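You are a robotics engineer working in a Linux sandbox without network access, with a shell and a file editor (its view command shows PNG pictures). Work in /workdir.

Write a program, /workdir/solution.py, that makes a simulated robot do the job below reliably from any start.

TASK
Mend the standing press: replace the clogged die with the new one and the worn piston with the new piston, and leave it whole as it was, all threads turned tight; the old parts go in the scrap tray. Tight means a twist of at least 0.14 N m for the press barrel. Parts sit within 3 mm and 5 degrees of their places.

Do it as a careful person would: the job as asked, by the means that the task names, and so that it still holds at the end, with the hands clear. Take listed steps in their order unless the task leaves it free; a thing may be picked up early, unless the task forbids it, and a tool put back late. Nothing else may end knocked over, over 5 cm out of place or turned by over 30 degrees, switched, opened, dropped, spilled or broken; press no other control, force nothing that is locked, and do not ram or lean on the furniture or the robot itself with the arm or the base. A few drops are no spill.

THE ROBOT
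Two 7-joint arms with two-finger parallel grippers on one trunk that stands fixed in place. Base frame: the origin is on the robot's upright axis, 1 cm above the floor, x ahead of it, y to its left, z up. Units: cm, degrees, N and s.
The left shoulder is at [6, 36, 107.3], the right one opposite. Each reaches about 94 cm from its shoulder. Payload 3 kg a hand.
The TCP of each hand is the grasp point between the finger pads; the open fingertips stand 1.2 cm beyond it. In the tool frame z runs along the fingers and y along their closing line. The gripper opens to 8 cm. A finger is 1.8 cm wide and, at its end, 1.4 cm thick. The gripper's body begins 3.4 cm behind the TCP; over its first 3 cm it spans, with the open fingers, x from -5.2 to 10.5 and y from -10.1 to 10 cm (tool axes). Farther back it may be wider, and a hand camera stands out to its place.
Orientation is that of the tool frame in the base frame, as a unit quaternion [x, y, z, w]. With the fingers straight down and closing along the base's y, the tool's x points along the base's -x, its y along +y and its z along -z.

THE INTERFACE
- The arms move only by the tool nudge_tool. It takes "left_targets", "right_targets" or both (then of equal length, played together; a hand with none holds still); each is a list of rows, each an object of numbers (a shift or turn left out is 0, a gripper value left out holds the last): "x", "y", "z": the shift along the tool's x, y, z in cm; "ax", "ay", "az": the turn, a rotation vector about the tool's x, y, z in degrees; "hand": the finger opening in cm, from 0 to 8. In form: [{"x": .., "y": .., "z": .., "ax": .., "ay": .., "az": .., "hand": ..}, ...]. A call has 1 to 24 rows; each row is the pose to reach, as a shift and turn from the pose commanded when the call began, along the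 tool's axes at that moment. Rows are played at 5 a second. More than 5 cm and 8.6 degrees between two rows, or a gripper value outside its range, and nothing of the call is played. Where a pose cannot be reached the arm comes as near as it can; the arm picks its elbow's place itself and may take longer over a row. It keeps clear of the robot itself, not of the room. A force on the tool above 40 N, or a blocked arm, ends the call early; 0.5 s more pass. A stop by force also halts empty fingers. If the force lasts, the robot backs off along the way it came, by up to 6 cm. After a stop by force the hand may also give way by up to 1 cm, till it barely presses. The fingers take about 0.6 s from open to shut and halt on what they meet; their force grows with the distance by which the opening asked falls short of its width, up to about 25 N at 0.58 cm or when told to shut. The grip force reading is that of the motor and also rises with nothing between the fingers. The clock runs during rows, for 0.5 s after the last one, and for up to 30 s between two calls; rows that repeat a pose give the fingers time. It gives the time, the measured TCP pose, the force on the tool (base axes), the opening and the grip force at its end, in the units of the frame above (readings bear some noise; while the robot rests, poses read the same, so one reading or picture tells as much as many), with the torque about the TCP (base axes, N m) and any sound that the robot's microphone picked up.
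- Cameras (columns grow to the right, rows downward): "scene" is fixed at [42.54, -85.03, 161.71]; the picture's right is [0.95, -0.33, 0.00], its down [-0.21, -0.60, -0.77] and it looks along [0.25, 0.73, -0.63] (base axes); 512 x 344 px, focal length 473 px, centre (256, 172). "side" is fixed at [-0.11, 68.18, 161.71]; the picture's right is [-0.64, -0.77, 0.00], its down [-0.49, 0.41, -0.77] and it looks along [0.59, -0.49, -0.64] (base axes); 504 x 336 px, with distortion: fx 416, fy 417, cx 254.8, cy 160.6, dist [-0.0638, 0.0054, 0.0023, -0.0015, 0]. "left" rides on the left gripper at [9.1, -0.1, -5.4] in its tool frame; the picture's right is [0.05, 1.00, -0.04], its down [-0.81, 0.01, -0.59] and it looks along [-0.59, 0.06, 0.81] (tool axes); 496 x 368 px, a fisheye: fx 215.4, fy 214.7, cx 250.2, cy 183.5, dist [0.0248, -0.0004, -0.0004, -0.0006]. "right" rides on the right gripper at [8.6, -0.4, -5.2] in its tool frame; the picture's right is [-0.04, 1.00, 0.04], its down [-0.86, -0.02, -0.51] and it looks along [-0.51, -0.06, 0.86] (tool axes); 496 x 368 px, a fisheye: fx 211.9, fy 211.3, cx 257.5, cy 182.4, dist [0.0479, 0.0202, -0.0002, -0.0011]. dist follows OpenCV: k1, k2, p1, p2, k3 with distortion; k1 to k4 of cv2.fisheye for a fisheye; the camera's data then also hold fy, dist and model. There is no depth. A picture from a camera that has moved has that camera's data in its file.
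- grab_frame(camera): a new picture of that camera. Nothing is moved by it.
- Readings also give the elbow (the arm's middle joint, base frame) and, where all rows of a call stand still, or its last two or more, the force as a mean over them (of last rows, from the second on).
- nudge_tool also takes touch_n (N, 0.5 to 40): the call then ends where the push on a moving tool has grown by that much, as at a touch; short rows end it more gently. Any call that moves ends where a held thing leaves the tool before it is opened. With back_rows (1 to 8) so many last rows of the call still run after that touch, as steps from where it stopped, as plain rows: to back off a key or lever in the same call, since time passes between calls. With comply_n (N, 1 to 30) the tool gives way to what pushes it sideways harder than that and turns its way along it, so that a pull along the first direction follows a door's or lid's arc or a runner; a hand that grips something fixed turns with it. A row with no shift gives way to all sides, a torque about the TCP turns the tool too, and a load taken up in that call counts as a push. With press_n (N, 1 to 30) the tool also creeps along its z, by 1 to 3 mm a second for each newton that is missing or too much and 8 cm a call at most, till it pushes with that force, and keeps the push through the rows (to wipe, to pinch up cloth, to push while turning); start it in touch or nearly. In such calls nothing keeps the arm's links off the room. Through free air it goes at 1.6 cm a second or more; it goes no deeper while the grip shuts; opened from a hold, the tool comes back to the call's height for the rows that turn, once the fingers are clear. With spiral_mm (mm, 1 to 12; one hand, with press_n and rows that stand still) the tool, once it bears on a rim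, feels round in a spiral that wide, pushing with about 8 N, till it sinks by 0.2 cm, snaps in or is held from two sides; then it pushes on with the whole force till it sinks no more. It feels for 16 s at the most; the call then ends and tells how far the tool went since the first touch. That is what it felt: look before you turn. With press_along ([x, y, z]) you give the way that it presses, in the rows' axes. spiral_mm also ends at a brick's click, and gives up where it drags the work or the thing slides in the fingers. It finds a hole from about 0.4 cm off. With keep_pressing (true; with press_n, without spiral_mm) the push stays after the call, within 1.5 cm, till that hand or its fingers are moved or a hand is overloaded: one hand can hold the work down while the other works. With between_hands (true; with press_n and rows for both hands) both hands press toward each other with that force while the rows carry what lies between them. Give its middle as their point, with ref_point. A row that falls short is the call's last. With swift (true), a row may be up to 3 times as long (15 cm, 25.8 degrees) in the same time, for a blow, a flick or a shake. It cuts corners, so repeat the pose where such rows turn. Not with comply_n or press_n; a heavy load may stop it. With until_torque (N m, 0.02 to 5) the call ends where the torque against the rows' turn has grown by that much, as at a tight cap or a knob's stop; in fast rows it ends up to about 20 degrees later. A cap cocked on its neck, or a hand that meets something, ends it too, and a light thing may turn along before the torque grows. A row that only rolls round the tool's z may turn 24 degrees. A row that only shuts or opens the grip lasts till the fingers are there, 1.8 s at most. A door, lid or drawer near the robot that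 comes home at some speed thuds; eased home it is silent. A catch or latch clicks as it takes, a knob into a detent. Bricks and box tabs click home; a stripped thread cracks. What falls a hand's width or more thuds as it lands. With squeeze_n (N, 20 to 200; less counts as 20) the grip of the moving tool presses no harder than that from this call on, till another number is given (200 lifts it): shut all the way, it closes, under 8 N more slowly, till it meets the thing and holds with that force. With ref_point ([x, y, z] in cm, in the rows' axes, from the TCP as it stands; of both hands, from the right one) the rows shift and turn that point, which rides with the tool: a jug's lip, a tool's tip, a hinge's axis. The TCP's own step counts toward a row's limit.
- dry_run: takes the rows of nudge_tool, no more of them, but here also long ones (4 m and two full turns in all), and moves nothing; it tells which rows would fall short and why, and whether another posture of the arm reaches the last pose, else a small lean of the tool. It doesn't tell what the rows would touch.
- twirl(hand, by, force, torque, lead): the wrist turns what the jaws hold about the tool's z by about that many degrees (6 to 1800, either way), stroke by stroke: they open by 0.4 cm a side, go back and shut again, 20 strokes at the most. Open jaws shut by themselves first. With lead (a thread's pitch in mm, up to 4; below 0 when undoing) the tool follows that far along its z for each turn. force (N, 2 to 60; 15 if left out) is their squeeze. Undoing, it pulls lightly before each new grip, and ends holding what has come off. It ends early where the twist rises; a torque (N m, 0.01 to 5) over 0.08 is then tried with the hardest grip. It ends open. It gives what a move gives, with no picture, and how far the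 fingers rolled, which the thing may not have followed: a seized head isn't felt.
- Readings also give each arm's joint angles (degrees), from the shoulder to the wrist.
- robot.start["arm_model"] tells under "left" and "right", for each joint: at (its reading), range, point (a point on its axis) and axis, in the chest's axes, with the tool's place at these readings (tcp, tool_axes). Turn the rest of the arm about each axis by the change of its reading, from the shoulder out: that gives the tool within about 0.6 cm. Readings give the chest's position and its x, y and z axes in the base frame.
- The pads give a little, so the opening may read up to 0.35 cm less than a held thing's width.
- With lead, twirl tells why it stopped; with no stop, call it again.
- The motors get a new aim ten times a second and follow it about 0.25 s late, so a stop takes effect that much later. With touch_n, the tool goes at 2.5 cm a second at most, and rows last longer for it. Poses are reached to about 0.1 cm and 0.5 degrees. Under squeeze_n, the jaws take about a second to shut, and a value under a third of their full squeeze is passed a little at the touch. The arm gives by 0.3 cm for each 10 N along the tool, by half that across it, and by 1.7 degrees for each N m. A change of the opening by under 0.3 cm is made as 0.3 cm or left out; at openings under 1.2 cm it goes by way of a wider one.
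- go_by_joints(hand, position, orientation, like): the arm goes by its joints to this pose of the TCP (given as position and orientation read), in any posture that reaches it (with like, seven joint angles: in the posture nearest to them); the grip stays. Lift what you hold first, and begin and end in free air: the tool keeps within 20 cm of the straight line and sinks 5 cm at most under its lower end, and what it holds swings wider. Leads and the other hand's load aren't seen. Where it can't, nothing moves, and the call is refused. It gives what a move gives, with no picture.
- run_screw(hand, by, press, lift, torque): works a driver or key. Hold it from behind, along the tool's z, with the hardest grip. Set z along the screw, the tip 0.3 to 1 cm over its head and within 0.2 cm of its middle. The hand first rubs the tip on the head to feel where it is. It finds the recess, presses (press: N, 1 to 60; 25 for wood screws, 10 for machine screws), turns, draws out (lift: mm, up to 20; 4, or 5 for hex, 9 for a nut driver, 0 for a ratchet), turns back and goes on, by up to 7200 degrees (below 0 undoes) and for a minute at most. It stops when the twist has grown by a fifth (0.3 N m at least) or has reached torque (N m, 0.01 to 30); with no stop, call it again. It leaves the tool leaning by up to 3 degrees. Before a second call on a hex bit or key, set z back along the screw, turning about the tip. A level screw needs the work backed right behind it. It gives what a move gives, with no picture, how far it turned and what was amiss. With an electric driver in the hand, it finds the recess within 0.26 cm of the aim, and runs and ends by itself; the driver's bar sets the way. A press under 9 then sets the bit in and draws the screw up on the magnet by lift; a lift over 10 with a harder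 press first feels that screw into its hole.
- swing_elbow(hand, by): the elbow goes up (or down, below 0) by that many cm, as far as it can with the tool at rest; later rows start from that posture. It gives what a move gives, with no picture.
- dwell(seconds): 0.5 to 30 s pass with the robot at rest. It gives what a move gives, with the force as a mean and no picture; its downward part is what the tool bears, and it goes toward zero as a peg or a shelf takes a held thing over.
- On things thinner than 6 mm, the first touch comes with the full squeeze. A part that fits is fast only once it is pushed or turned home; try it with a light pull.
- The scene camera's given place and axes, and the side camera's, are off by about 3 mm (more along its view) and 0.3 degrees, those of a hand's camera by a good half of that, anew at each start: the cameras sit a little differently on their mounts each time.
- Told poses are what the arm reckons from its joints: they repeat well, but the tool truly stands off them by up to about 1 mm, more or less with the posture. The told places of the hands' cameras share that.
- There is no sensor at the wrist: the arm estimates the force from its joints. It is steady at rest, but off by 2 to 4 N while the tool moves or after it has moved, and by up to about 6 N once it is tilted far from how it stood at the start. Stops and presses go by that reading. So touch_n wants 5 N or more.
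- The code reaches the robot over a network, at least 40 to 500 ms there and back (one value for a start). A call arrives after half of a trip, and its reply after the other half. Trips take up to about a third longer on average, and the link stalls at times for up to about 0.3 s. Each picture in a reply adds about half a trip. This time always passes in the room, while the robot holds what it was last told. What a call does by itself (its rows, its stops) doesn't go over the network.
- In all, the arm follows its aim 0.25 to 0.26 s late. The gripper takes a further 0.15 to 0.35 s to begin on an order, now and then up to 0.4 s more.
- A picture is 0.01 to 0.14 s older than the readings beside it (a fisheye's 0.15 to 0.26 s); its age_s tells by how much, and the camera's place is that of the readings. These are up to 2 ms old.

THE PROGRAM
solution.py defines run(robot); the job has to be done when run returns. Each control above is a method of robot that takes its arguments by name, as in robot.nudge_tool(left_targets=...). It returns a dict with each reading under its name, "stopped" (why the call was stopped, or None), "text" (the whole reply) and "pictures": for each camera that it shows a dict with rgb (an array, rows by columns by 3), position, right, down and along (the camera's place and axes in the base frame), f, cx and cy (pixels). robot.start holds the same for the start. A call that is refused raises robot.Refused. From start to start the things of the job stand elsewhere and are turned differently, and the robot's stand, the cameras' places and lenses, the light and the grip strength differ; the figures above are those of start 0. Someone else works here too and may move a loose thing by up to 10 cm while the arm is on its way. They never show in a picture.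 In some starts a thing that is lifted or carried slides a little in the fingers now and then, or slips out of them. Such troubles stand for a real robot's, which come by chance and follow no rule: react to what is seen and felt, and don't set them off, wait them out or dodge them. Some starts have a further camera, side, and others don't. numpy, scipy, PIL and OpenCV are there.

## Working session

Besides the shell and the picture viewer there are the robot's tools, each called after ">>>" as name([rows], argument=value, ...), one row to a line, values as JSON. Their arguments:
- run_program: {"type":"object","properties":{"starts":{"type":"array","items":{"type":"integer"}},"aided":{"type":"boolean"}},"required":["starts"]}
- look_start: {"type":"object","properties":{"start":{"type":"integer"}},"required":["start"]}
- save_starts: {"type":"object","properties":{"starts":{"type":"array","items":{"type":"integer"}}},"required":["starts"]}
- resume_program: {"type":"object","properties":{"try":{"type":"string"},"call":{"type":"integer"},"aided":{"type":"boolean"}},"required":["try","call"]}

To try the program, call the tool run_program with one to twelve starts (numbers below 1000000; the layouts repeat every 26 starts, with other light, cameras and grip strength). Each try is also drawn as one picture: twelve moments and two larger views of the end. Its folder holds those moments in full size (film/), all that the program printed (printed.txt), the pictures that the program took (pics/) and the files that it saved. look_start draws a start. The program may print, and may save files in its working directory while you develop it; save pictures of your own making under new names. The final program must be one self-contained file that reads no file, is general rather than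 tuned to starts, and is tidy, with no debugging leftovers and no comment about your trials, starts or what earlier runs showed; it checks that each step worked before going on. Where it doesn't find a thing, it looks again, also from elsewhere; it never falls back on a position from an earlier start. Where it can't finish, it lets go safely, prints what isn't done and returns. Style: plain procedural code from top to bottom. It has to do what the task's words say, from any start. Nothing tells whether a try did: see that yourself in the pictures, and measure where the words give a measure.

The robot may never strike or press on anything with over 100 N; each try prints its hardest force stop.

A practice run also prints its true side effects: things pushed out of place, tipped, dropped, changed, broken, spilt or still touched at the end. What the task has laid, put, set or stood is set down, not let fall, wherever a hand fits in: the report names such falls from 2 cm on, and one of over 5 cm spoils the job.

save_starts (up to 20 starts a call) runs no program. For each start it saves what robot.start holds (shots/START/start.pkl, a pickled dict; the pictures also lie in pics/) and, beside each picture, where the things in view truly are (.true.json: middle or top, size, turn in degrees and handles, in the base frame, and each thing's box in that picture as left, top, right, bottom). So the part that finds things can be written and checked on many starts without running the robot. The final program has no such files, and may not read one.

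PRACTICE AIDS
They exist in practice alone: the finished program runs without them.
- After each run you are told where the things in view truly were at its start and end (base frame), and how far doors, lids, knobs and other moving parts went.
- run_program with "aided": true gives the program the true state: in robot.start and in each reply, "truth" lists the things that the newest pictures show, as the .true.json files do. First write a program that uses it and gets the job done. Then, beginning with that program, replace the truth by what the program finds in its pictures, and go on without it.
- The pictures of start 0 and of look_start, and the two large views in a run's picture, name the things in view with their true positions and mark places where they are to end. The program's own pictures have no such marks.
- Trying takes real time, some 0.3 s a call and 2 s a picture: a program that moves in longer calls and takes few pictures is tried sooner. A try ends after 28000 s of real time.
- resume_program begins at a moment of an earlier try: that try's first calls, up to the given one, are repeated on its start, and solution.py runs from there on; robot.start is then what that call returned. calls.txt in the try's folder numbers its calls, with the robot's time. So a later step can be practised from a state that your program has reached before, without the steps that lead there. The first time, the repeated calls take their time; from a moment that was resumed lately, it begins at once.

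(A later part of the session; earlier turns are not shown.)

View /workdir/v/a.png

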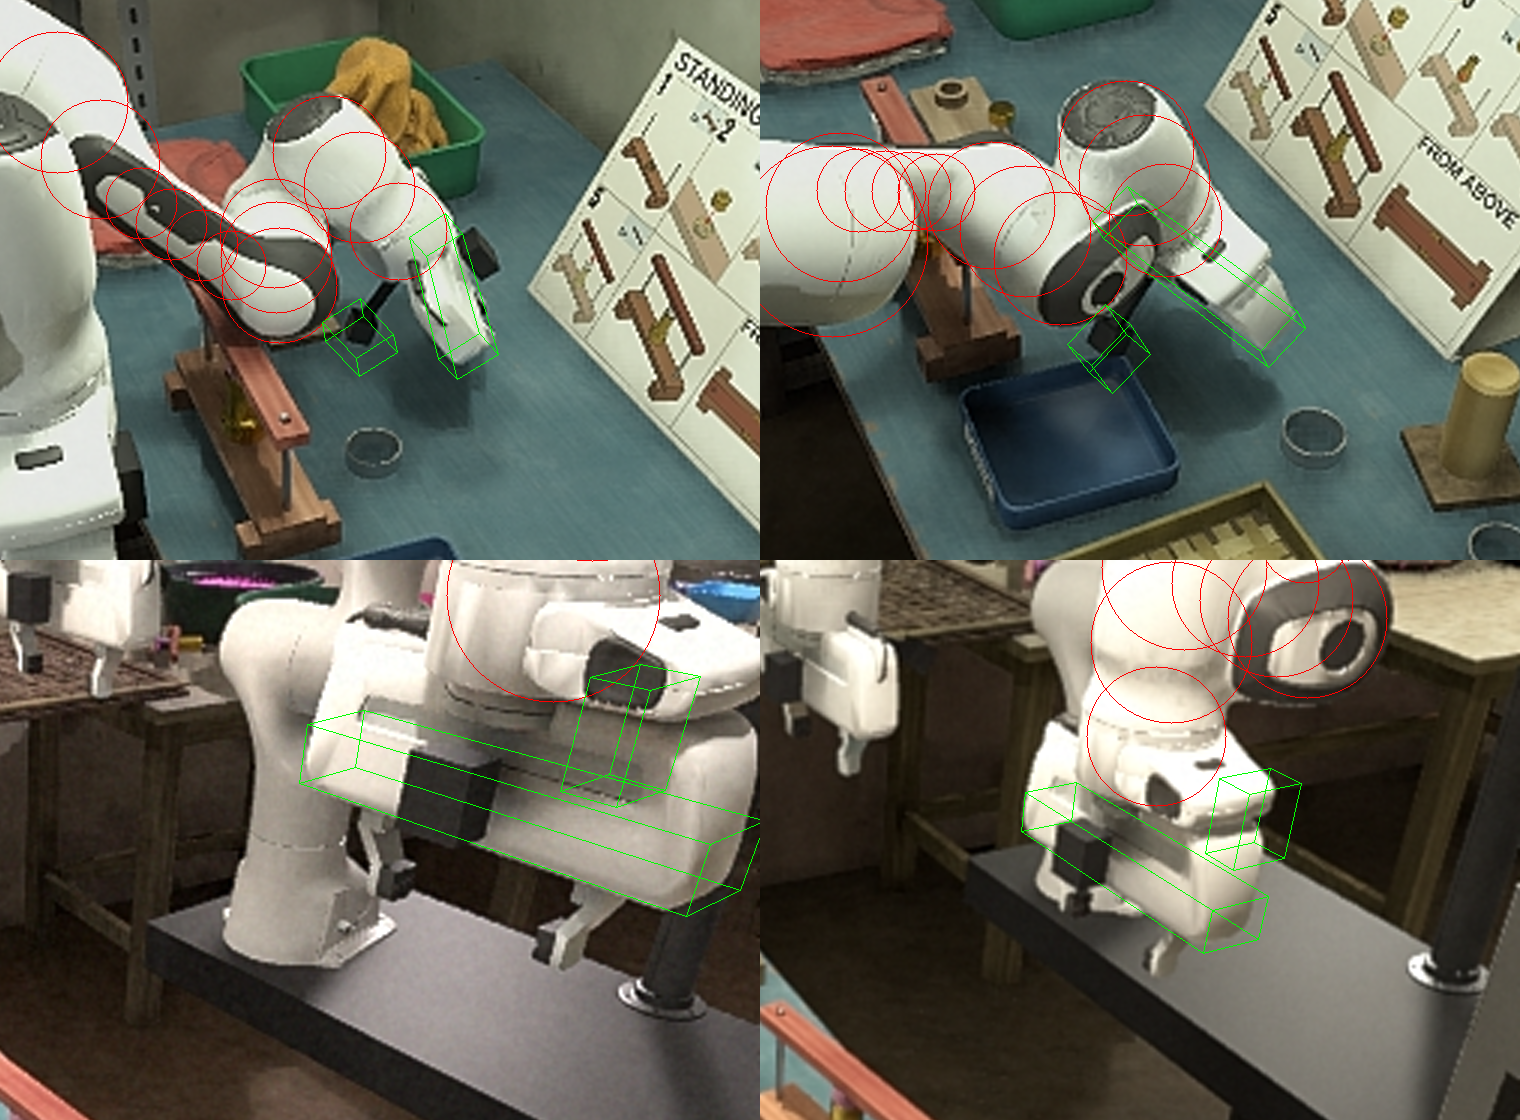

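```bash
cd /workdir && ls && ls dev runs && cat dev/lib0.py && cat dev/armchk.py
```

```text
crop.py
dev
mont.py
pics
runs
shots
solution.py
start0
v
dev:
armchk.py
e1.py
e2.py
e3.py
e4.py
e5.py
e6.py
e7.py
e8.py
lib0.py

runs:
003_start0
004_start0
005_start0
006_start0
007_start0
008_start0
009_start0
010_start0
011_start0
import numpy as np, cv2, pickle
from scipy.spatial.transform import Rotation as Rot
S = {}
def take(r):
    S['r'] = r
    return r
def pose(h):
    r = S['r']
    return np.array(r[h+'_position'], float), Rot.from_quat(r[h+'_orientation']).as_matrix()
def down(yaw=0.0, lean=0.0, roll=0.0):
    # yaw: way the camera looks (0 = +x); lean>0: fingers point outward along that way
    return (Rot.from_euler('ZYX', [yaw, -lean, roll], degrees=True)*Rot.from_quat([0,1,0,0])).as_matrix()
def rows_to(h, way, step=4.0, turn=8.0, hand=None, hold=0):
    p0, R0 = pose(h)
    rows = []; pa, Ra = p0, R0
    for p, R in way:
        p = np.array(p, float)
        rv = Rot.from_matrix(Ra.T@R).as_rotvec()
        n = int(max(1, np.ceil(np.linalg.norm(p-pa)/step), np.ceil(np.degrees(np.linalg.norm(rv))/turn)))
        for k in range(1, n+1):
            rows.append((pa+(p-pa)*k/n, Ra@Rot.from_rotvec(rv*k/n).as_matrix()))
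        pa, Ra = p, R
    rows += [rows[-1]]*hold
    return rows
def rel(h, rows, hand=None):
    p0, R0 = pose(h); out = []
    for p, R in rows:
        d = R0.T@(p-p0); a = Rot.from_matrix(R0.T@R).as_rotvec(degrees=True)
        row = dict(x=float(d[0]), y=float(d[1]), z=float(d[2]), ax=float(a[0]), ay=float(a[1]), az=float(a[2]))
        if hand is not None: row['hand'] = float(hand)
        out.append(row)
    return out
def move(h, p, R=None, step=4.0, turn=8.0, hand=None, hold=0, **kw):
    if R is None: R = pose(h)[1]
    rows = rows_to(h, [(p, R)], step, turn, hold=hold)
    for i in range(0, len(rows), 20):
        r = take(S['robot'].nudge_tool(**{h+'_targets': rel(h, rows[i:i+20], hand)}, **kw))
        if r['stopped']: break
    pm, Rm = pose(h)
    print('move', h, np.round(p,2), 'err', np.round(pm-p,2), np.round(Rot.from_matrix(Rm@R.T).as_rotvec(degrees=True),2), 'F', r[h+'_force'], r[h+'_moment'], 'w', r[h+'_gripper_width'], r[h+'_finger_force'], 't', r['clock'], r['stopped'], list(r['pictures']))
    return r
def grip(h, w, n=2, **kw):
    r = take(S['robot'].nudge_tool(**{h+'_targets': [dict(hand=float(w))]*n}, **kw))
    print('grip', h, w, pose(h)[0], 'F', r[h+'_force'], r[h+'_moment'], 'w', r[h+'_gripper_width'], r[h+'_finger_force'], 't', r['clock'], r['stopped'])
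    return r
def show(r, tag=''):
    print('-----', tag); print(r['text']); print([k for k in r])
    return r
def snap(c, name):
    r = S['robot'].grab_frame(camera=c)
    p = r['pictures'][c]
    cv2.imwrite(name+'.png', p['rgb'][:,:,::-1])
    pickle.dump(dict(pic=p, truth=r.get('truth'), state={k:v for k,v in S['r'].items() if k not in ('pictures',)}), open(name+'.pkl','wb'))
    for t in r.get('truth') or []:
        if 'centre' in t: S.setdefault('T',{})[t['name']] = t
    return r
def init(robot):
    S['robot'] = robot; take(robot.start); S['T'] = {}
    for t in robot.start.get('truth') or []:
        if 'centre' in t: S['T'][t['name']] = t
def tr(*names):
    for n in names:
        t = S['T'].get(n)
        if t: print('   TRUE', n, t['centre'], t['yaw'], t['tilt'], t['foot_top_z'])
def roll(h, by, per=20.0, dz=0.0, **kw):
    n = int(np.ceil(abs(by)/per))
    r = take(S['robot'].nudge_tool(**{h+'_targets': [dict(az=by*k/n, z=dz*k/n) for k in range(1,n+1)]}, **kw))
    p,R = pose(h)
    print('roll', h, by, p, 'yaw', round(np.degrees(np.arctan2(-R[1,0],-R[0,0])),1), 'F', r[h+'_force'], r[h+'_moment'], 'w', r[h+'_gripper_width'], 'q7', r[h+'_joint angles'][6], 't', r['clock'], r['stopped'], [l for l in r['text'].split('\n') if not l.startswith(('left','right','chest','clock','stopped'))])
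    return r
def spiral(h, mm=4, press=8, **kw):
    r = take(S['robot'].nudge_tool(**{h+'_targets': [{}]*4}, press_n=press, spiral_mm=mm, **kw))
    print('spiral', h, pose(h)[0], 'F', r[h+'_force'], r[h+'_moment'], 'w', r[h+'_gripper_width'], 't', r['clock'], r['stopped'], [l for l in r['text'].split('\n') if not l.startswith(('left_','right_','chest','clock','stop'))], [k for k in r if not k.startswith(('left_','right_','chest','clock','stop'))])
    return r
import numpy as np, cv2, pickle, sys
from scipy.spatial.transform import Rotation as Rot
def unit(v): return v/np.linalg.norm(v)
def posture(h,p,R):
    sh=np.array([6,36 if h=='left' else -36,107.3]); z=R[:,2]
    A=p-20.7*z; back=sh+[0,0,30]
    for _ in range(3):
        d=A-back; out=unit(d-(d@z)*z); W=A-8.8*out
        L=np.linalg.norm(W-sh); u=(W-sh)/L; up=unit(np.array([0,0,1.])-u[2]*u)
        ang=np.arccos(min(1,(39.28**2+L*L-32.66**2)/(2*39.28*L)))+np.arctan2(8.25,38.4)
        fore=u*np.cos(ang)-up*np.sin(ang); back=W-38.4*fore
    side=np.cross(out,z)*(1 if h=='right' else -1)
    q7=np.degrees(np.arctan2(R[:,0]@side,-R[:,0]@out))
    return L,q7,W,fore,side,A
def proj(pic,X):
    d=X-pic['position']; zc=d@pic['along']
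    return pic['cx']+pic['f']*(d@pic['right'])/zc, pic['cy']+pic['f']*(d@pic['down'])/zc, zc
ims=[]
for f,h in (('runs/010_start0/l35.pkl','left'),('runs/011_start0/l25.pkl','right'),('shots/5/start.pkl','left'),('shots/15/start.pkl','left')):
    d=pickle.load(open(f,'rb'))
    pic,st=(d['pic'],d['state']) if 'pic' in d else (d['pictures']['scene'],d)
    p=np.array(st[h+'_position']); R=Rot.from_quat(st[h+'_orientation']).as_matrix()
    L,q7,W,fore,side,A=posture(h,p,R); print(L,q7,st[h+'_joint angles'])
    im=cv2.resize(pic['rgb'][:,:,::-1],None,fx=3,fy=3,interpolation=cv2.INTER_CUBIC)
    sp=[(W,5),(W+4*side,5),(W+8.2*side,5),(W-22.5*fore,6),(W-18*fore+5*side,5),(A-3.5*R[:,2],5),(A+R[:,2],5),(A+7*R[:,2],4.5)]+[(W-t*fore+(10.2-t*.15)*side,3) for t in (5,8,11,14)]
    for c,r in sp:
        u,v,zc=proj(pic,c); cv2.circle(im,(int(u*3),int(v*3)),int(r*pic['f']/zc*3),(0,0,255),1)
    for lo,hi in (([-2.2,-10.1,-6.4],[2.2,10,-3.4]),([7.5,-1.5,-9],[12,1.5,-3.4])):
        P=[p+R@np.array([(lo,hi)[i>>k&1][k] for k in range(3)]) for i in range(8)]
        for i in range(8):
            for k in range(3):
                a=proj(pic,P[i]);b=proj(pic,P[i^(1<<k)]); cv2.line(im,(int(a[0]*3),int(a[1]*3)),(int(b[0]*3),int(b[1]*3)),(0,255,0),1)
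    u,v,_=proj(pic,(W+p)/2); u=int(np.clip(u*3,380,im.shape[1]-380)); v=int(np.clip(v*3,280,im.shape[0]-280))
    ims.append(im[v-280:v+280,u-380:u+380])
cv2.imwrite('v/a.png',np.vstack([np.hstack(ims[:2]),np.hstack(ims[2:])]))
```

```bash
cd /workdir && cat mont.py crop.py; ls shots/0 shots/0/pics; cat shots/0/pics/*left.true.json | head -150
```

```text
import sys,cv2,numpy as np
out=sys.argv[1]; cols=int(sys.argv[2]); fs=sys.argv[3:]
ims=[cv2.imread(f) for f in fs]
H=max(i.shape[0] for i in ims); W=max(i.shape[1] for i in ims)
rows=(len(ims)+cols-1)//cols
M=np.zeros((rows*H,cols*W,3),np.uint8)
for k,(i,f) in enumerate(zip(ims,fs)):
    r,c=divmod(k,cols); M[r*H:r*H+i.shape[0],c*W:c*W+i.shape[1]]=i
    cv2.putText(M,f[-28:],(c*W+3,r*H+14),0,0.45,(0,255,255),1)
cv2.imwrite(out,M)
import sys,cv2
f=sys.argv[1]; x0,y0,x1,y1=map(int,sys.argv[2:6]); k=float(sys.argv[6]); out=sys.argv[7]
im=cv2.imread(f)[y0:y1,x0:x1]
cv2.imwrite(out,cv2.resize(im,None,fx=k,fy=k,interpolation=cv2.INTER_CUBIC))
shots/0:
pics
start.pkl

shots/0/pics:
000_left.json
000_left.png
000_left.true.json
000_right.json
000_right.png
000_right.true.json
000_scene.json
000_scene.png
000_scene.true.json
000_side.json
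000_side.png
000_side.true.json
{"time_s": 0.0, "things": [{"name": "press stand", "centre": [66.0, 9.6, 80.5], "size": [26.2, 8.7, 15.0], "yaw": -87.0, "tilt": 0, "foot_top_z": [73.0, 88.0], "box": [81, 148, 205, 216]}, {"name": "new die", "centre": [80.2, 30.3, 74.9], "size": [2.9, 2.9, 1.4], "yaw": -109.0, "tilt": 0, "foot_top_z": [74.2, 75.6], "box": [231, 211, 242, 222]}, {"name": "new piston", "centre": [67.2, 27.4, 76.4], "size": [2.9, 2.9, 6.8], "yaw": -162.0, "tilt": 0, "foot_top_z": [73.0, 79.8], "box": [216, 168, 231, 194]}, {"name": "press bar", "centre": [66.0, 9.6, 86.7], "size": [26.2, 2.9, 1.4], "yaw": -87.0, "tilt": 0, "foot_top_z": [86.1, 87.4], "box": [74, 194, 196, 218]}, {"name": "press barrel", "centre": [66.0, 9.6, 80.8], "size": [4.4, 4.4, 6.6], "yaw": -87.0, "tilt": 0, "foot_top_z": [77.5, 84.1], "box": [128, 170, 154, 197]}, {"name": "worn piston", "centre": [66.0, 9.6, 82.7], "size": [2.9, 2.9, 6.8], "yaw": -87.0, "tilt": 0, "foot_top_z": [79.3, 86.1], "box": [126, 191, 139, 197]}, {"name": "scrap tray", "top": [71.0, -13.9, 73.5], "size": [12.1, 13.4], "yaw": -90.0}, {"name": "scrap tray", "centre": [71.0, -13.9, 74.6], "size": [13.5, 14.9, 3.0], "yaw": -90.0, "tilt": 0, "foot_top_z": [73.0, 76.1], "box": [53, 158, 106, 211]}, {"name": "metal ring mould", "centre": [77.0, 6.4, 74.0], "size": [5.2, 5.2, 1.9], "yaw": -95.0, "tilt": 0, "foot_top_z": [73.0, 74.9]}]}
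```

```bash
cd /workdir && python mont.py v/a.png 2 shots/0/pics/000_scene.png shots/0/pics/000_side.png shots/0/pics/000_left.png shots/0/pics/000_right.png; ls runs/003_start0 runs/004_start0 runs/007_start0 runs/008_start0 runs/009_start0
```

```text
runs/003_start0:
a0.pkl
a0.png
a1.pkl
a1.png
a2.pkl
a2.png
a3.pkl
a3.png
a4.pkl
a4.png
a5.pkl
a5.png
a6.pkl
a6.png
a7.pkl
a7.png
a8.pkl
a8.png
calls.txt
film
film.png
pics
printed.txt
solution.py

runs/004_start0:
b0.pkl
b0.png
b1.pkl
b1.png
b2.pkl
b2.png
b3.pkl
b3.png
b4.pkl
b4.png
b5.pkl
b5.png
b6.pkl
b6.png
b7.pkl
b7.png
b8.pkl
b8.png
b9.pkl
b9.png
c0.pkl
c0.png
c1.pkl
c1.png
c2.pkl
c2.png
c3.pkl
c3.png
c4.pkl
c4.png
c5.pkl
c5.png
calls.txt
film
film.png
pics
printed.txt
solution.py

runs/007_start0:
calls.txt
film
film.png
g0.pkl
g0.png
g2.pkl
g2.png
g3.pkl
g3.png
g4.pkl
g4.png
g5.pkl
g5.png
g6.pkl
g6.png
g7.pkl
g7.png
g8.pkl
g8.png
h0.pkl
h0.png
h1.pkl
h1.png
pics
printed.txt
solution.py
x.pkl
x.png

runs/008_start0:
calls.txt
film
film.png
h0.pkl
h0.png
pics
printed.txt
s0.pkl
s0.png
s1.pkl
s1.png
s2.pkl
s2.png
s3.pkl
s3.png
s4.pkl
s4.png
s5.pkl
s5.png
s6.pkl
s6.png
s7.pkl
s7.png
s8.pkl
s8.png
solution.py
x.pkl
x.png

runs/009_start0:
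calls.txt
film
film.png
pics
printed.txt
s4.pkl
s4.png
s5.pkl
s5.png
s7.pkl
s7.png
s8.pkl
s8.png
solution.py
x.pkl
x.png
```

View /workdir/v/a.png

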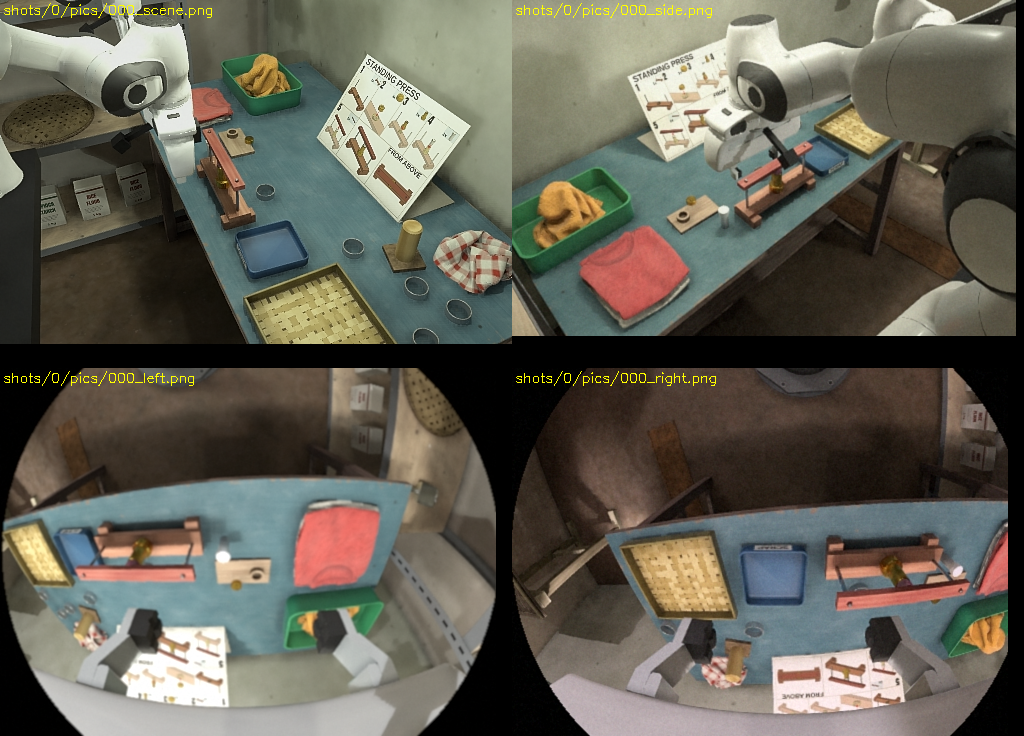

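```bash
cd /workdir && python mont.py v/a.png 3 runs/003_start0/a?.png; python mont.py v/b.png 3 runs/007_start0/g?.png runs/007_start0/h0.png; python mont.py v/c.png 3 runs/008_start0/s?.png; cat dev/e5.py; cat dev/e6.py
```

```text
def run(robot):
    init(robot); T = S['T']
    c = np.array([66.0,9.6,0]); yaw = 3
    P = lambda z: np.array([c[0], c[1], z])
    move('left', P(83.7), down(-140))
    for k in range(5):
        grip('left', 0, 1)
        if k == 0:
            take(robot.nudge_tool(left_targets=[{}]*5, press_n=10))
            for j in range(8):
                roll('left', -3, 1.5, press_n=10); snap('left','x'); tr('press barrel','press stand')
            roll('left', -216)
        else:
            roll('left', -240)
        snap('left','x'); tr('press barrel','press stand')
        if k == 4: break
        grip('left', 5, 1)
        roll('left', 240, dz=-0.1)
    z = pose('left')[0][2]
    move('left', P(z+1), down(100), step=0.2); snap('left','g0'); tr('press barrel','press stand')
    move('left', P(97), down(100));
    move('left', P(97), down(-20));
    move('left', [60,5,105], down(-90));
    move('right', [60,-5,100], down(70,70)); snap('right','h0')
    move('right', [60,0,96], down(70,95)); snap('right','h1')
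    move('right', [55,-10,100], down(70,70));
    move('right', [50,-25,105], down(20,0));
    move('left', [78,17,97], down(-20));
    move('left', [78,17,80], down(-20));
    move('left', [78,17,78.5], down(-20), step=0.15, touch_n=5);
    grip('left', 5, 1)
    move('left', [78,17,95], down(-20)); snap('left','g2')
    move('left', P(95), down(0));
    move('left', P(86), down(yaw)); snap('left','g3')
    move('left', P(81), down(yaw), step=0.3, touch_n=6); snap('left','g4')
    move('left', P(79.7), down(yaw), step=0.15, touch_n=6); snap('left','g5')
    grip('left', 0, 1); snap('left','g6')
    tr('press barrel','press stand', 'clogged die')
    move('left', P(82), down(yaw), step=0.15); snap('left','g7')
    tr('press barrel','press stand', 'clogged die')
    move('left', P(88), down(yaw)); snap('left','g8')
def run(robot):
    init(robot); T = S['T']
    c = np.array([66.0,9.6,0]); yaw = 3
    def P(z):
        c = T['press stand']['centre']
        return np.array([c[0], c[1], z])
    snap('left','x')
    move('left', P(92), down(yaw))
    move('left', P(84)+[7,0,0], down(yaw)); snap('left','s0')
    move('left', P(84), down(yaw));
    move('left', P(84), down(yaw-30));
    move('left', P(92), down(yaw-30))
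    move('left', [60,5,105], down(-90));
    move('right', [60,0,98], down(70,80)); snap('right','h0')
    move('right', [55,-10,100], down(70,70));
    move('right', [50,-25,105], down(20,0));
    move('left', [67.5,-14.5,92], down(-90))
    move('left', [67.5,-14.5,82], down(-90))
    move('left', [84,20,92], down(-20))
    move('left', [83,22,84], down(-90))
    move('left', [60,40,92], down(-90))
    move('left', [62,37,76], down(-90))
    move('left', [62,37,74], down(-90), step=0.1, touch_n=5)
    grip('left', 5, 1)
    move('left', [62,37,92], down(-90))
    move('left', P(92), down(yaw))
    move('left', P(80), down(yaw))
    move('left', P(78), down(yaw), step=0.1, touch_n=5)
    move('left', P(pose('left')[0][2]+0.1), down(yaw))
    grip('left', 0, 1); snap('left','s1')
    grip('left', 5, 1)
    move('left', P(80.5), down(yaw), hand=2.6)
    move('left', P(78), down(yaw), step=0.1, touch_n=5)
    move('left', P(92), down(yaw), hand=5)
    d = np.array([80.2,30.3,74.9])
    move('left', d+[0,0,17], down(0))
    move('left', d+[0,0,3], down(0))
    move('left', d+[0,0,1.15], down(0), step=0.3)
    grip('left', 0, 1); snap('left','s2'); tr('new die')
    move('left', d+[0,0,17], down(0)); snap('left','s3'); tr('new die')
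    move('left', P(92), down(yaw))
    for off in (0.4, 0.3, 0.2, 0.1):
        move('left', P(81)+[0,off,0], down(yaw)); snap('left','s4'); tr('new die', 'press stand')
        move('left', P(79)+[0,off,0], down(yaw), step=0.1, touch_n=6); snap('left','s5'); tr('new die', 'press stand')
        move('left', pose('left')[0]+[0,0,1.2], down(yaw))
    move('left', P(81), down(yaw))
    move('left', P(79), down(yaw), step=0.1, touch_n=6); snap('left','s6'); tr('new die', 'press stand')
    for k in range(1,5):
        move('left', pose('left')[0]+[0,0.07,0.02], down(yaw)); snap('left','x'); tr('new die', 'press stand')
    grip('left', 5, 1)
    move('left', P(92), down(yaw)); snap('left','s7'); tr('new die', 'press stand')
    move('left', [78,17,92], down(-20))
    move('left', [78,17,81], down(-20))
    move('left', [78,17,79.2], down(-20), step=0.5)
    grip('left', 0, 1)
    move('left', [78,17,97], down(-20))
    move('left', P(97), down(100))
    for off in (0.4, 0.3, 0.2, 0.1, 0):
        move('left', P(86.5)+[0,off,0], down(100)); snap('left','x'); tr('press barrel', 'press stand')
        move('left', P(83)+[0,off,0], down(100), step=0.1, touch_n=6); snap('left','s8'); tr('press barrel', 'press stand')
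        if off: move('left', pose('left')[0]+[0,0,2.5], down(100))
```

View /workdir/v/a.png

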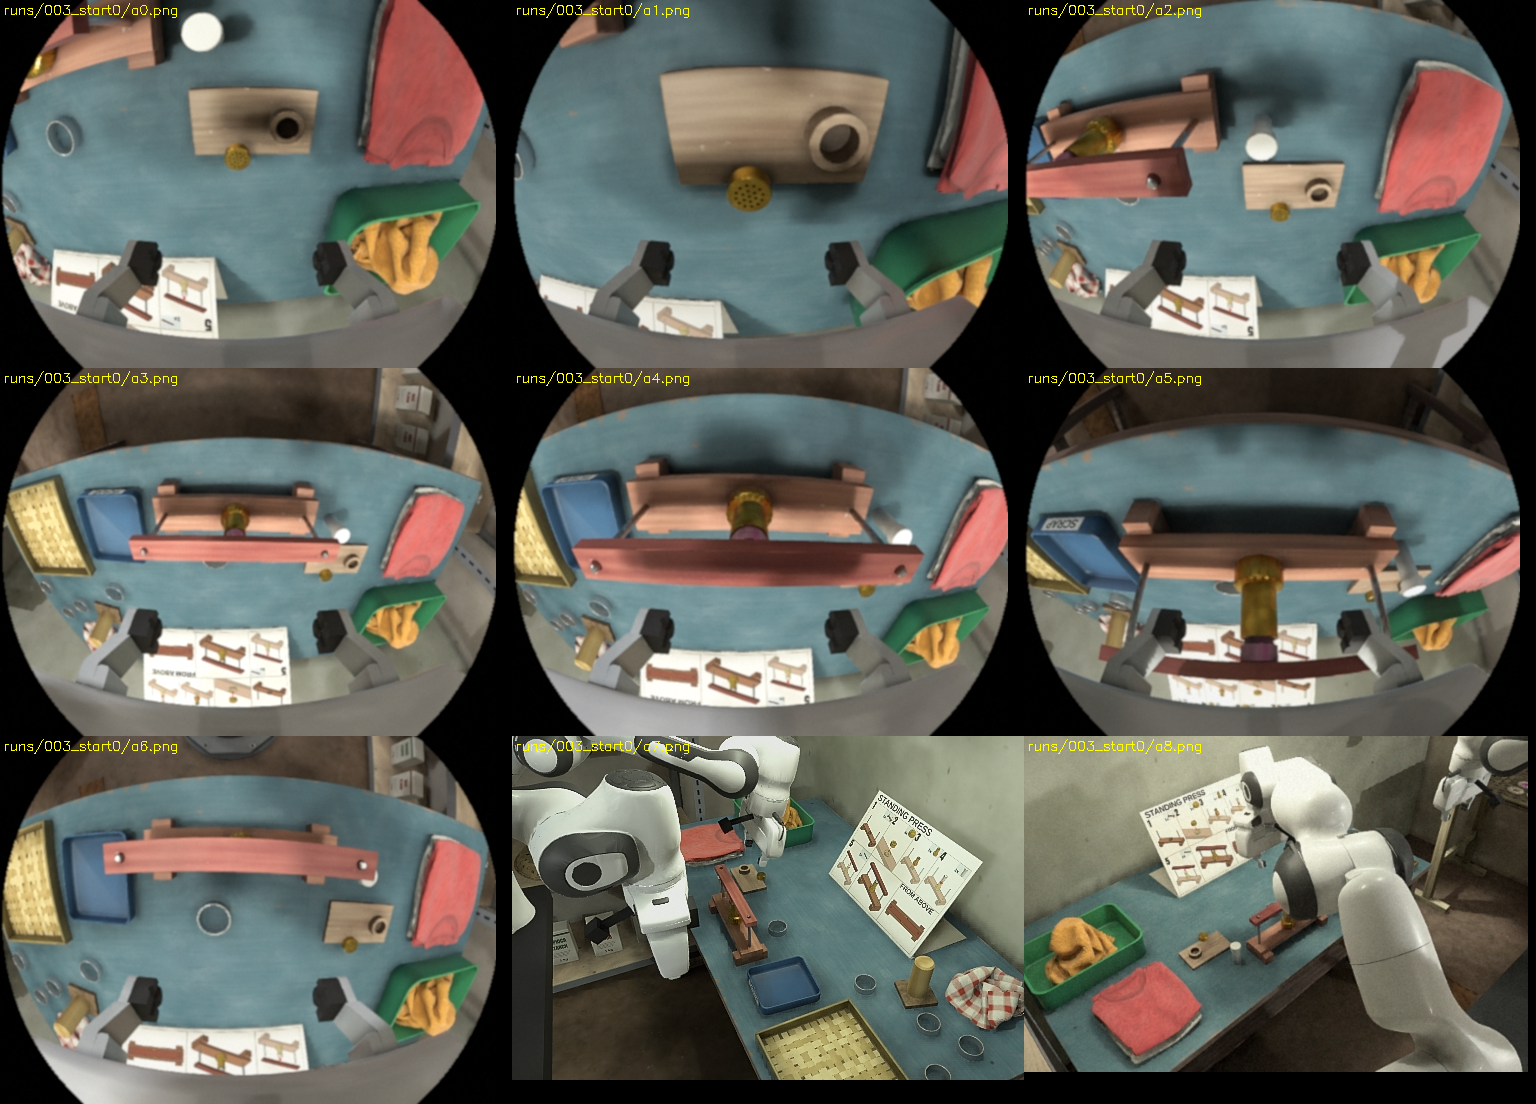

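View /workdir/v/b.png

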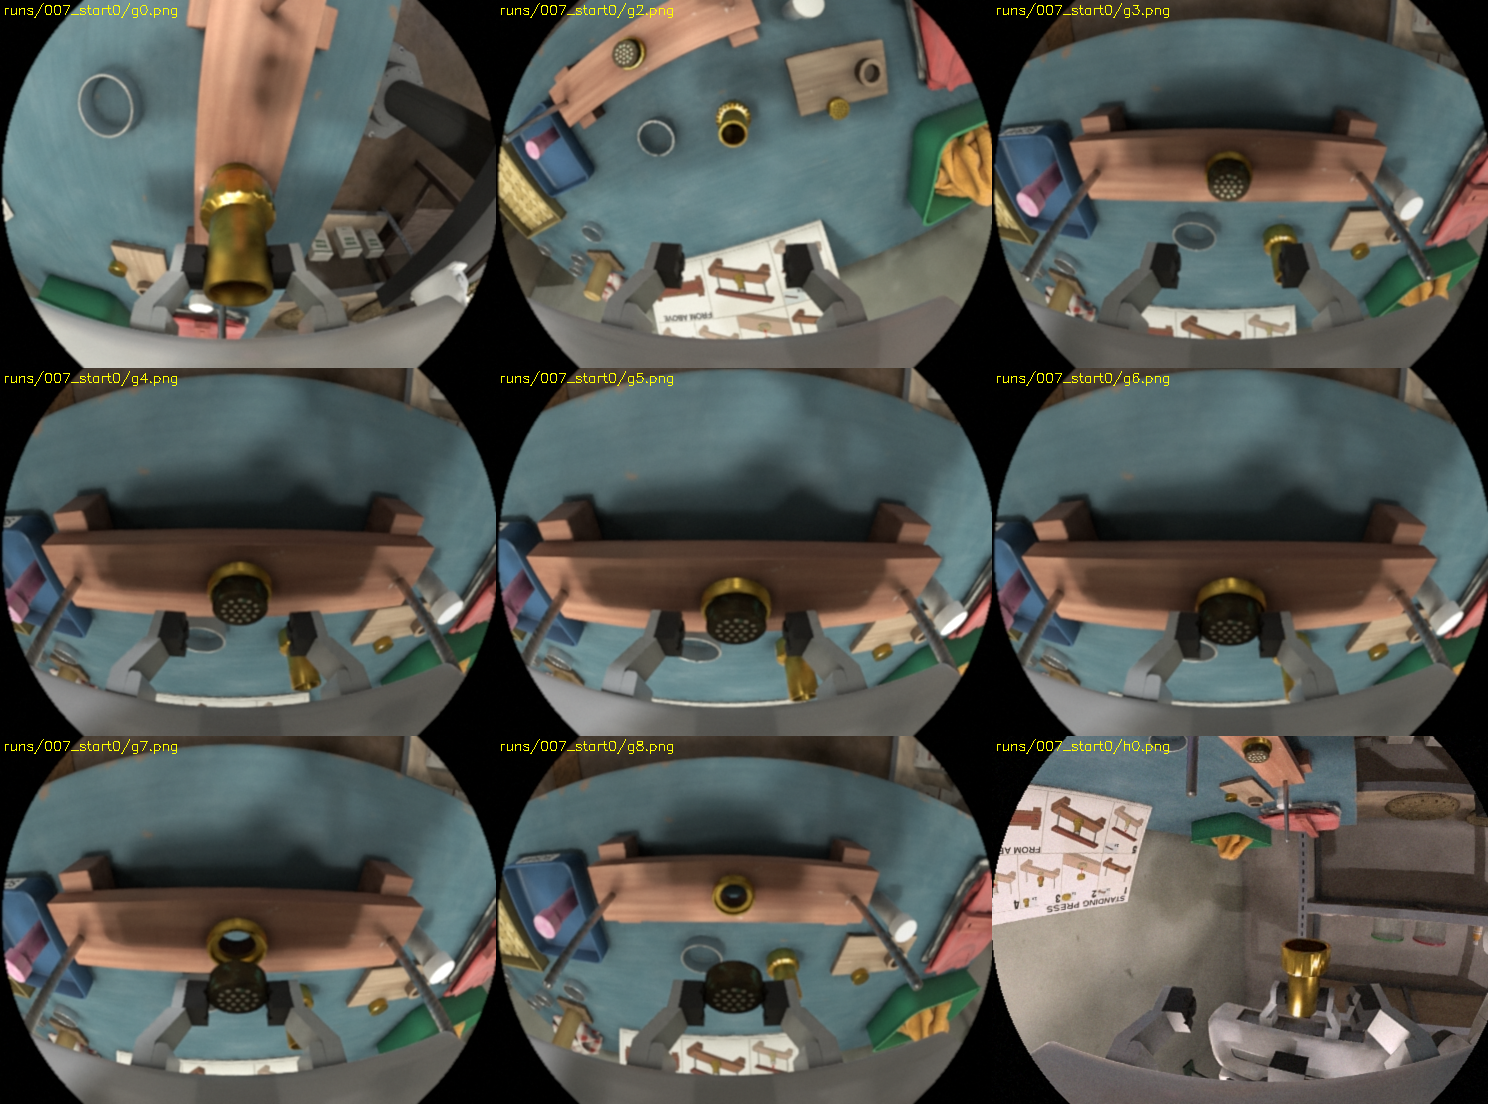

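View /workdir/v/c.png

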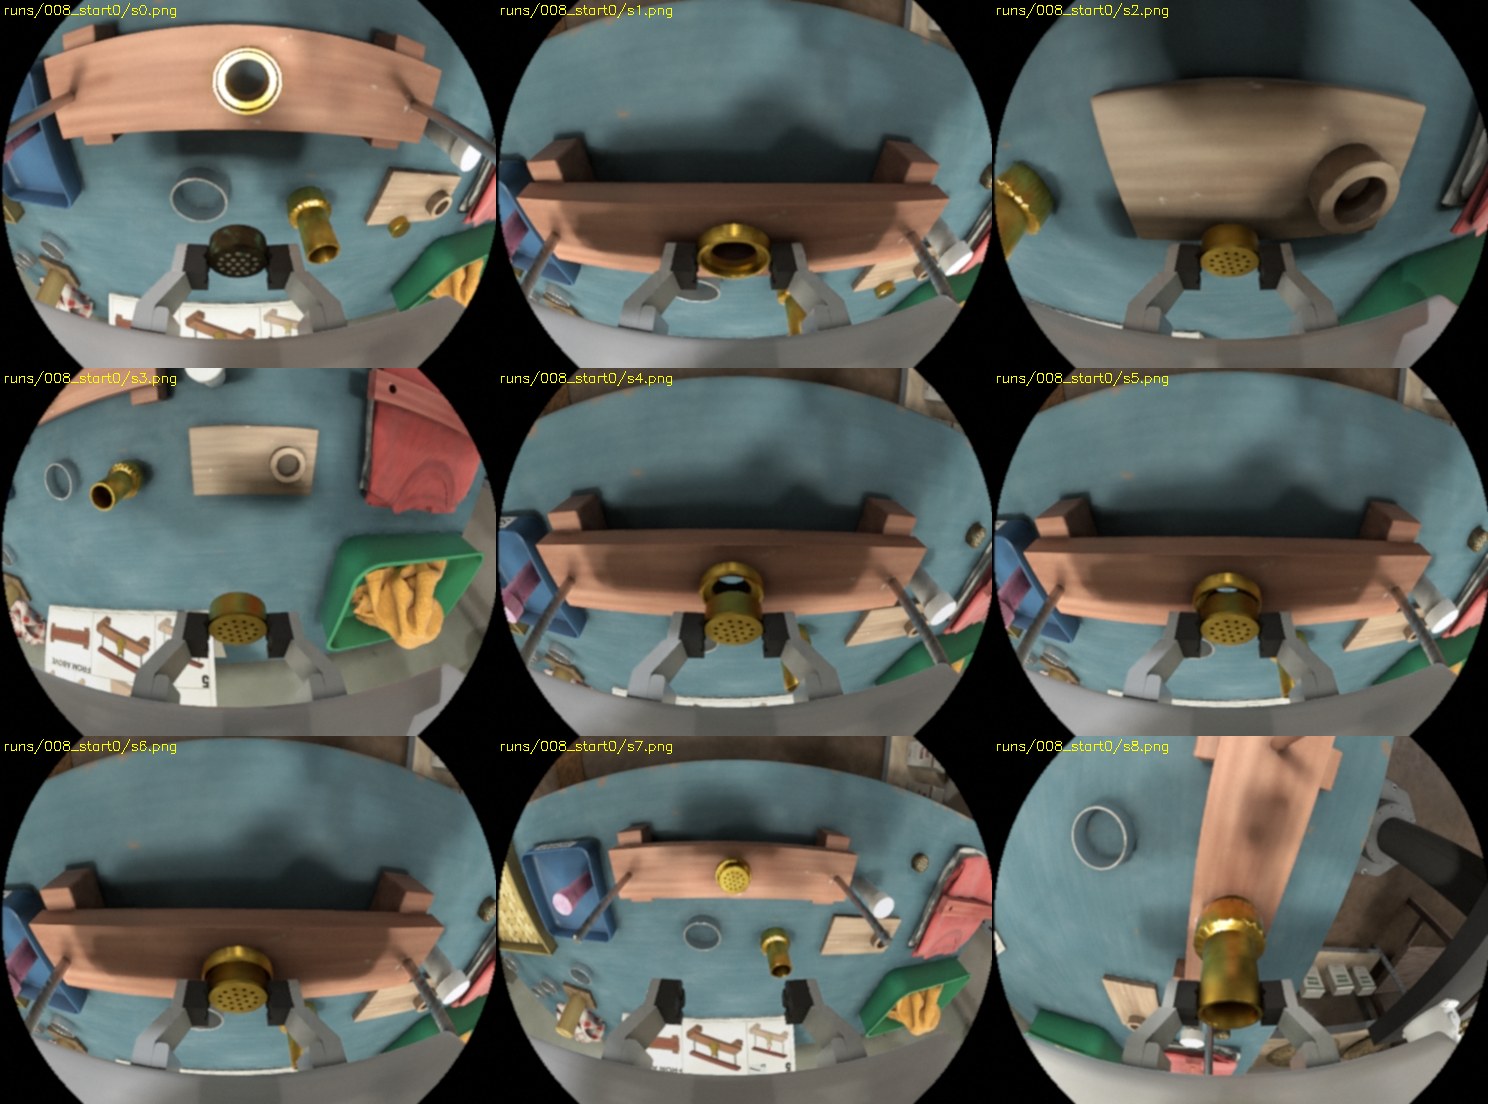

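```bash
cd /workdir && cat > dev/lay.py <<'E'
import json,glob,pickle,numpy as np
def truth(s):
    T={}
    for f in glob.glob(f'shots/{s}/pics/*.true.json'):
        for t in json.load(open(f))['things']:
            if 'centre' in t:
                k=t['name']
                if k in T and np.linalg.norm(np.subtract(T[k]['centre'],t['centre']))>1:
                    k=k+'@%.0f,%.0f'%tuple(t['centre'][:2])
                T[k]=t
    return T
if __name__=='__main__':
  for s in range(26):
    T=truth(s); r=lambda n,y:np.hypot(T[n]['centre'][0]-6,T[n]['centre'][1]-y)
    tz=T['press stand']['foot_top_z'][0]
    d=pickle.load(open(f'shots/{s}/start.pkl','rb'))
    f=lambda n:'%5.1f %5.1f'%tuple(T[n]['centre'][:2])
    print('%2d'%s,'s%.2f'%(T['press bar']['size'][0]/27),'P',f('press stand'),'%4.0f'%T['press stand']['yaw'],'L%.0f R%.0f'%(r('press stand',36),r('press stand',-36)),'| T',f('scrap tray'),'L%.0f R%.0f'%(r('scrap tray',36),r('scrap tray',-36)),'| D',f('new die'),'%.1f t%d L%.0f'%(T['new die']['foot_top_z'][0]-tz,T['new die']['tilt'],r('new die',36)),'| N',f('new piston'),'%.1f t%d L%.0f'%(T['new piston']['foot_top_z'][0]-tz,T['new piston']['tilt'],r('new piston',36)),'| B',f('spares block') if 'spares block' in T else '-', 'side' in d['pictures'])
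E
python dev/lay.py
```

```text
 0 s0.97 P  66.0   9.6  -87 L66 R75 | T  71.0 -13.9 L82 R69 | D  80.2  30.3 1.2 t0 L74 | N  67.2  27.4 0.0 t0 L62 | B - True
 1 s1.01 P  72.2   3.9 -110 L74 R77 | T  71.7 -19.9 L86 R68 | D  81.9  26.1 0.0 t0 L77 | N  82.2  32.2 0.0 t0 L76 | B  70.6  27.9 TrueTraceback (most recent call last):
  File "/workdir/dev/lay.py", line 18, in <module>
    print('%2d'%s,'s%.2f'%(T['press bar']['size'][0]/27),'P',f('press stand'),'%4.0f'%T['press stand']['yaw'],'L%.0f R%.0f'%(r('press stand',36),r('press stand',-36)),'| T',f('scrap tray'),'L%.0f R%.0f'%(r('scrap tray',36),r('scrap tray',-36)),'| D',f('new die'),'%.1f t%d L%.0f'%(T['new die']['foot_top_z'][0]-tz,T['new die']['tilt'],r('new die',36)),'| N',f('new piston'),'%.1f t%d L%.0f'%(T['new piston']['foot_top_z'][0]-tz,T['new piston']['tilt'],r('new piston',36)),'| B',f('spares block') if 'spares block' in T else '-', 'side' in d['pictures'])
                                                                                                                                                                             ~^^^^^^^^^^^^^^
  File "/workdir/dev/lay.py", line 17, in <lambda>
    f=lambda n:'%5.1f %5.1f'%tuple(T[n]['centre'][:2])
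                                   ~^^^
KeyError: 'scrap tray'
```

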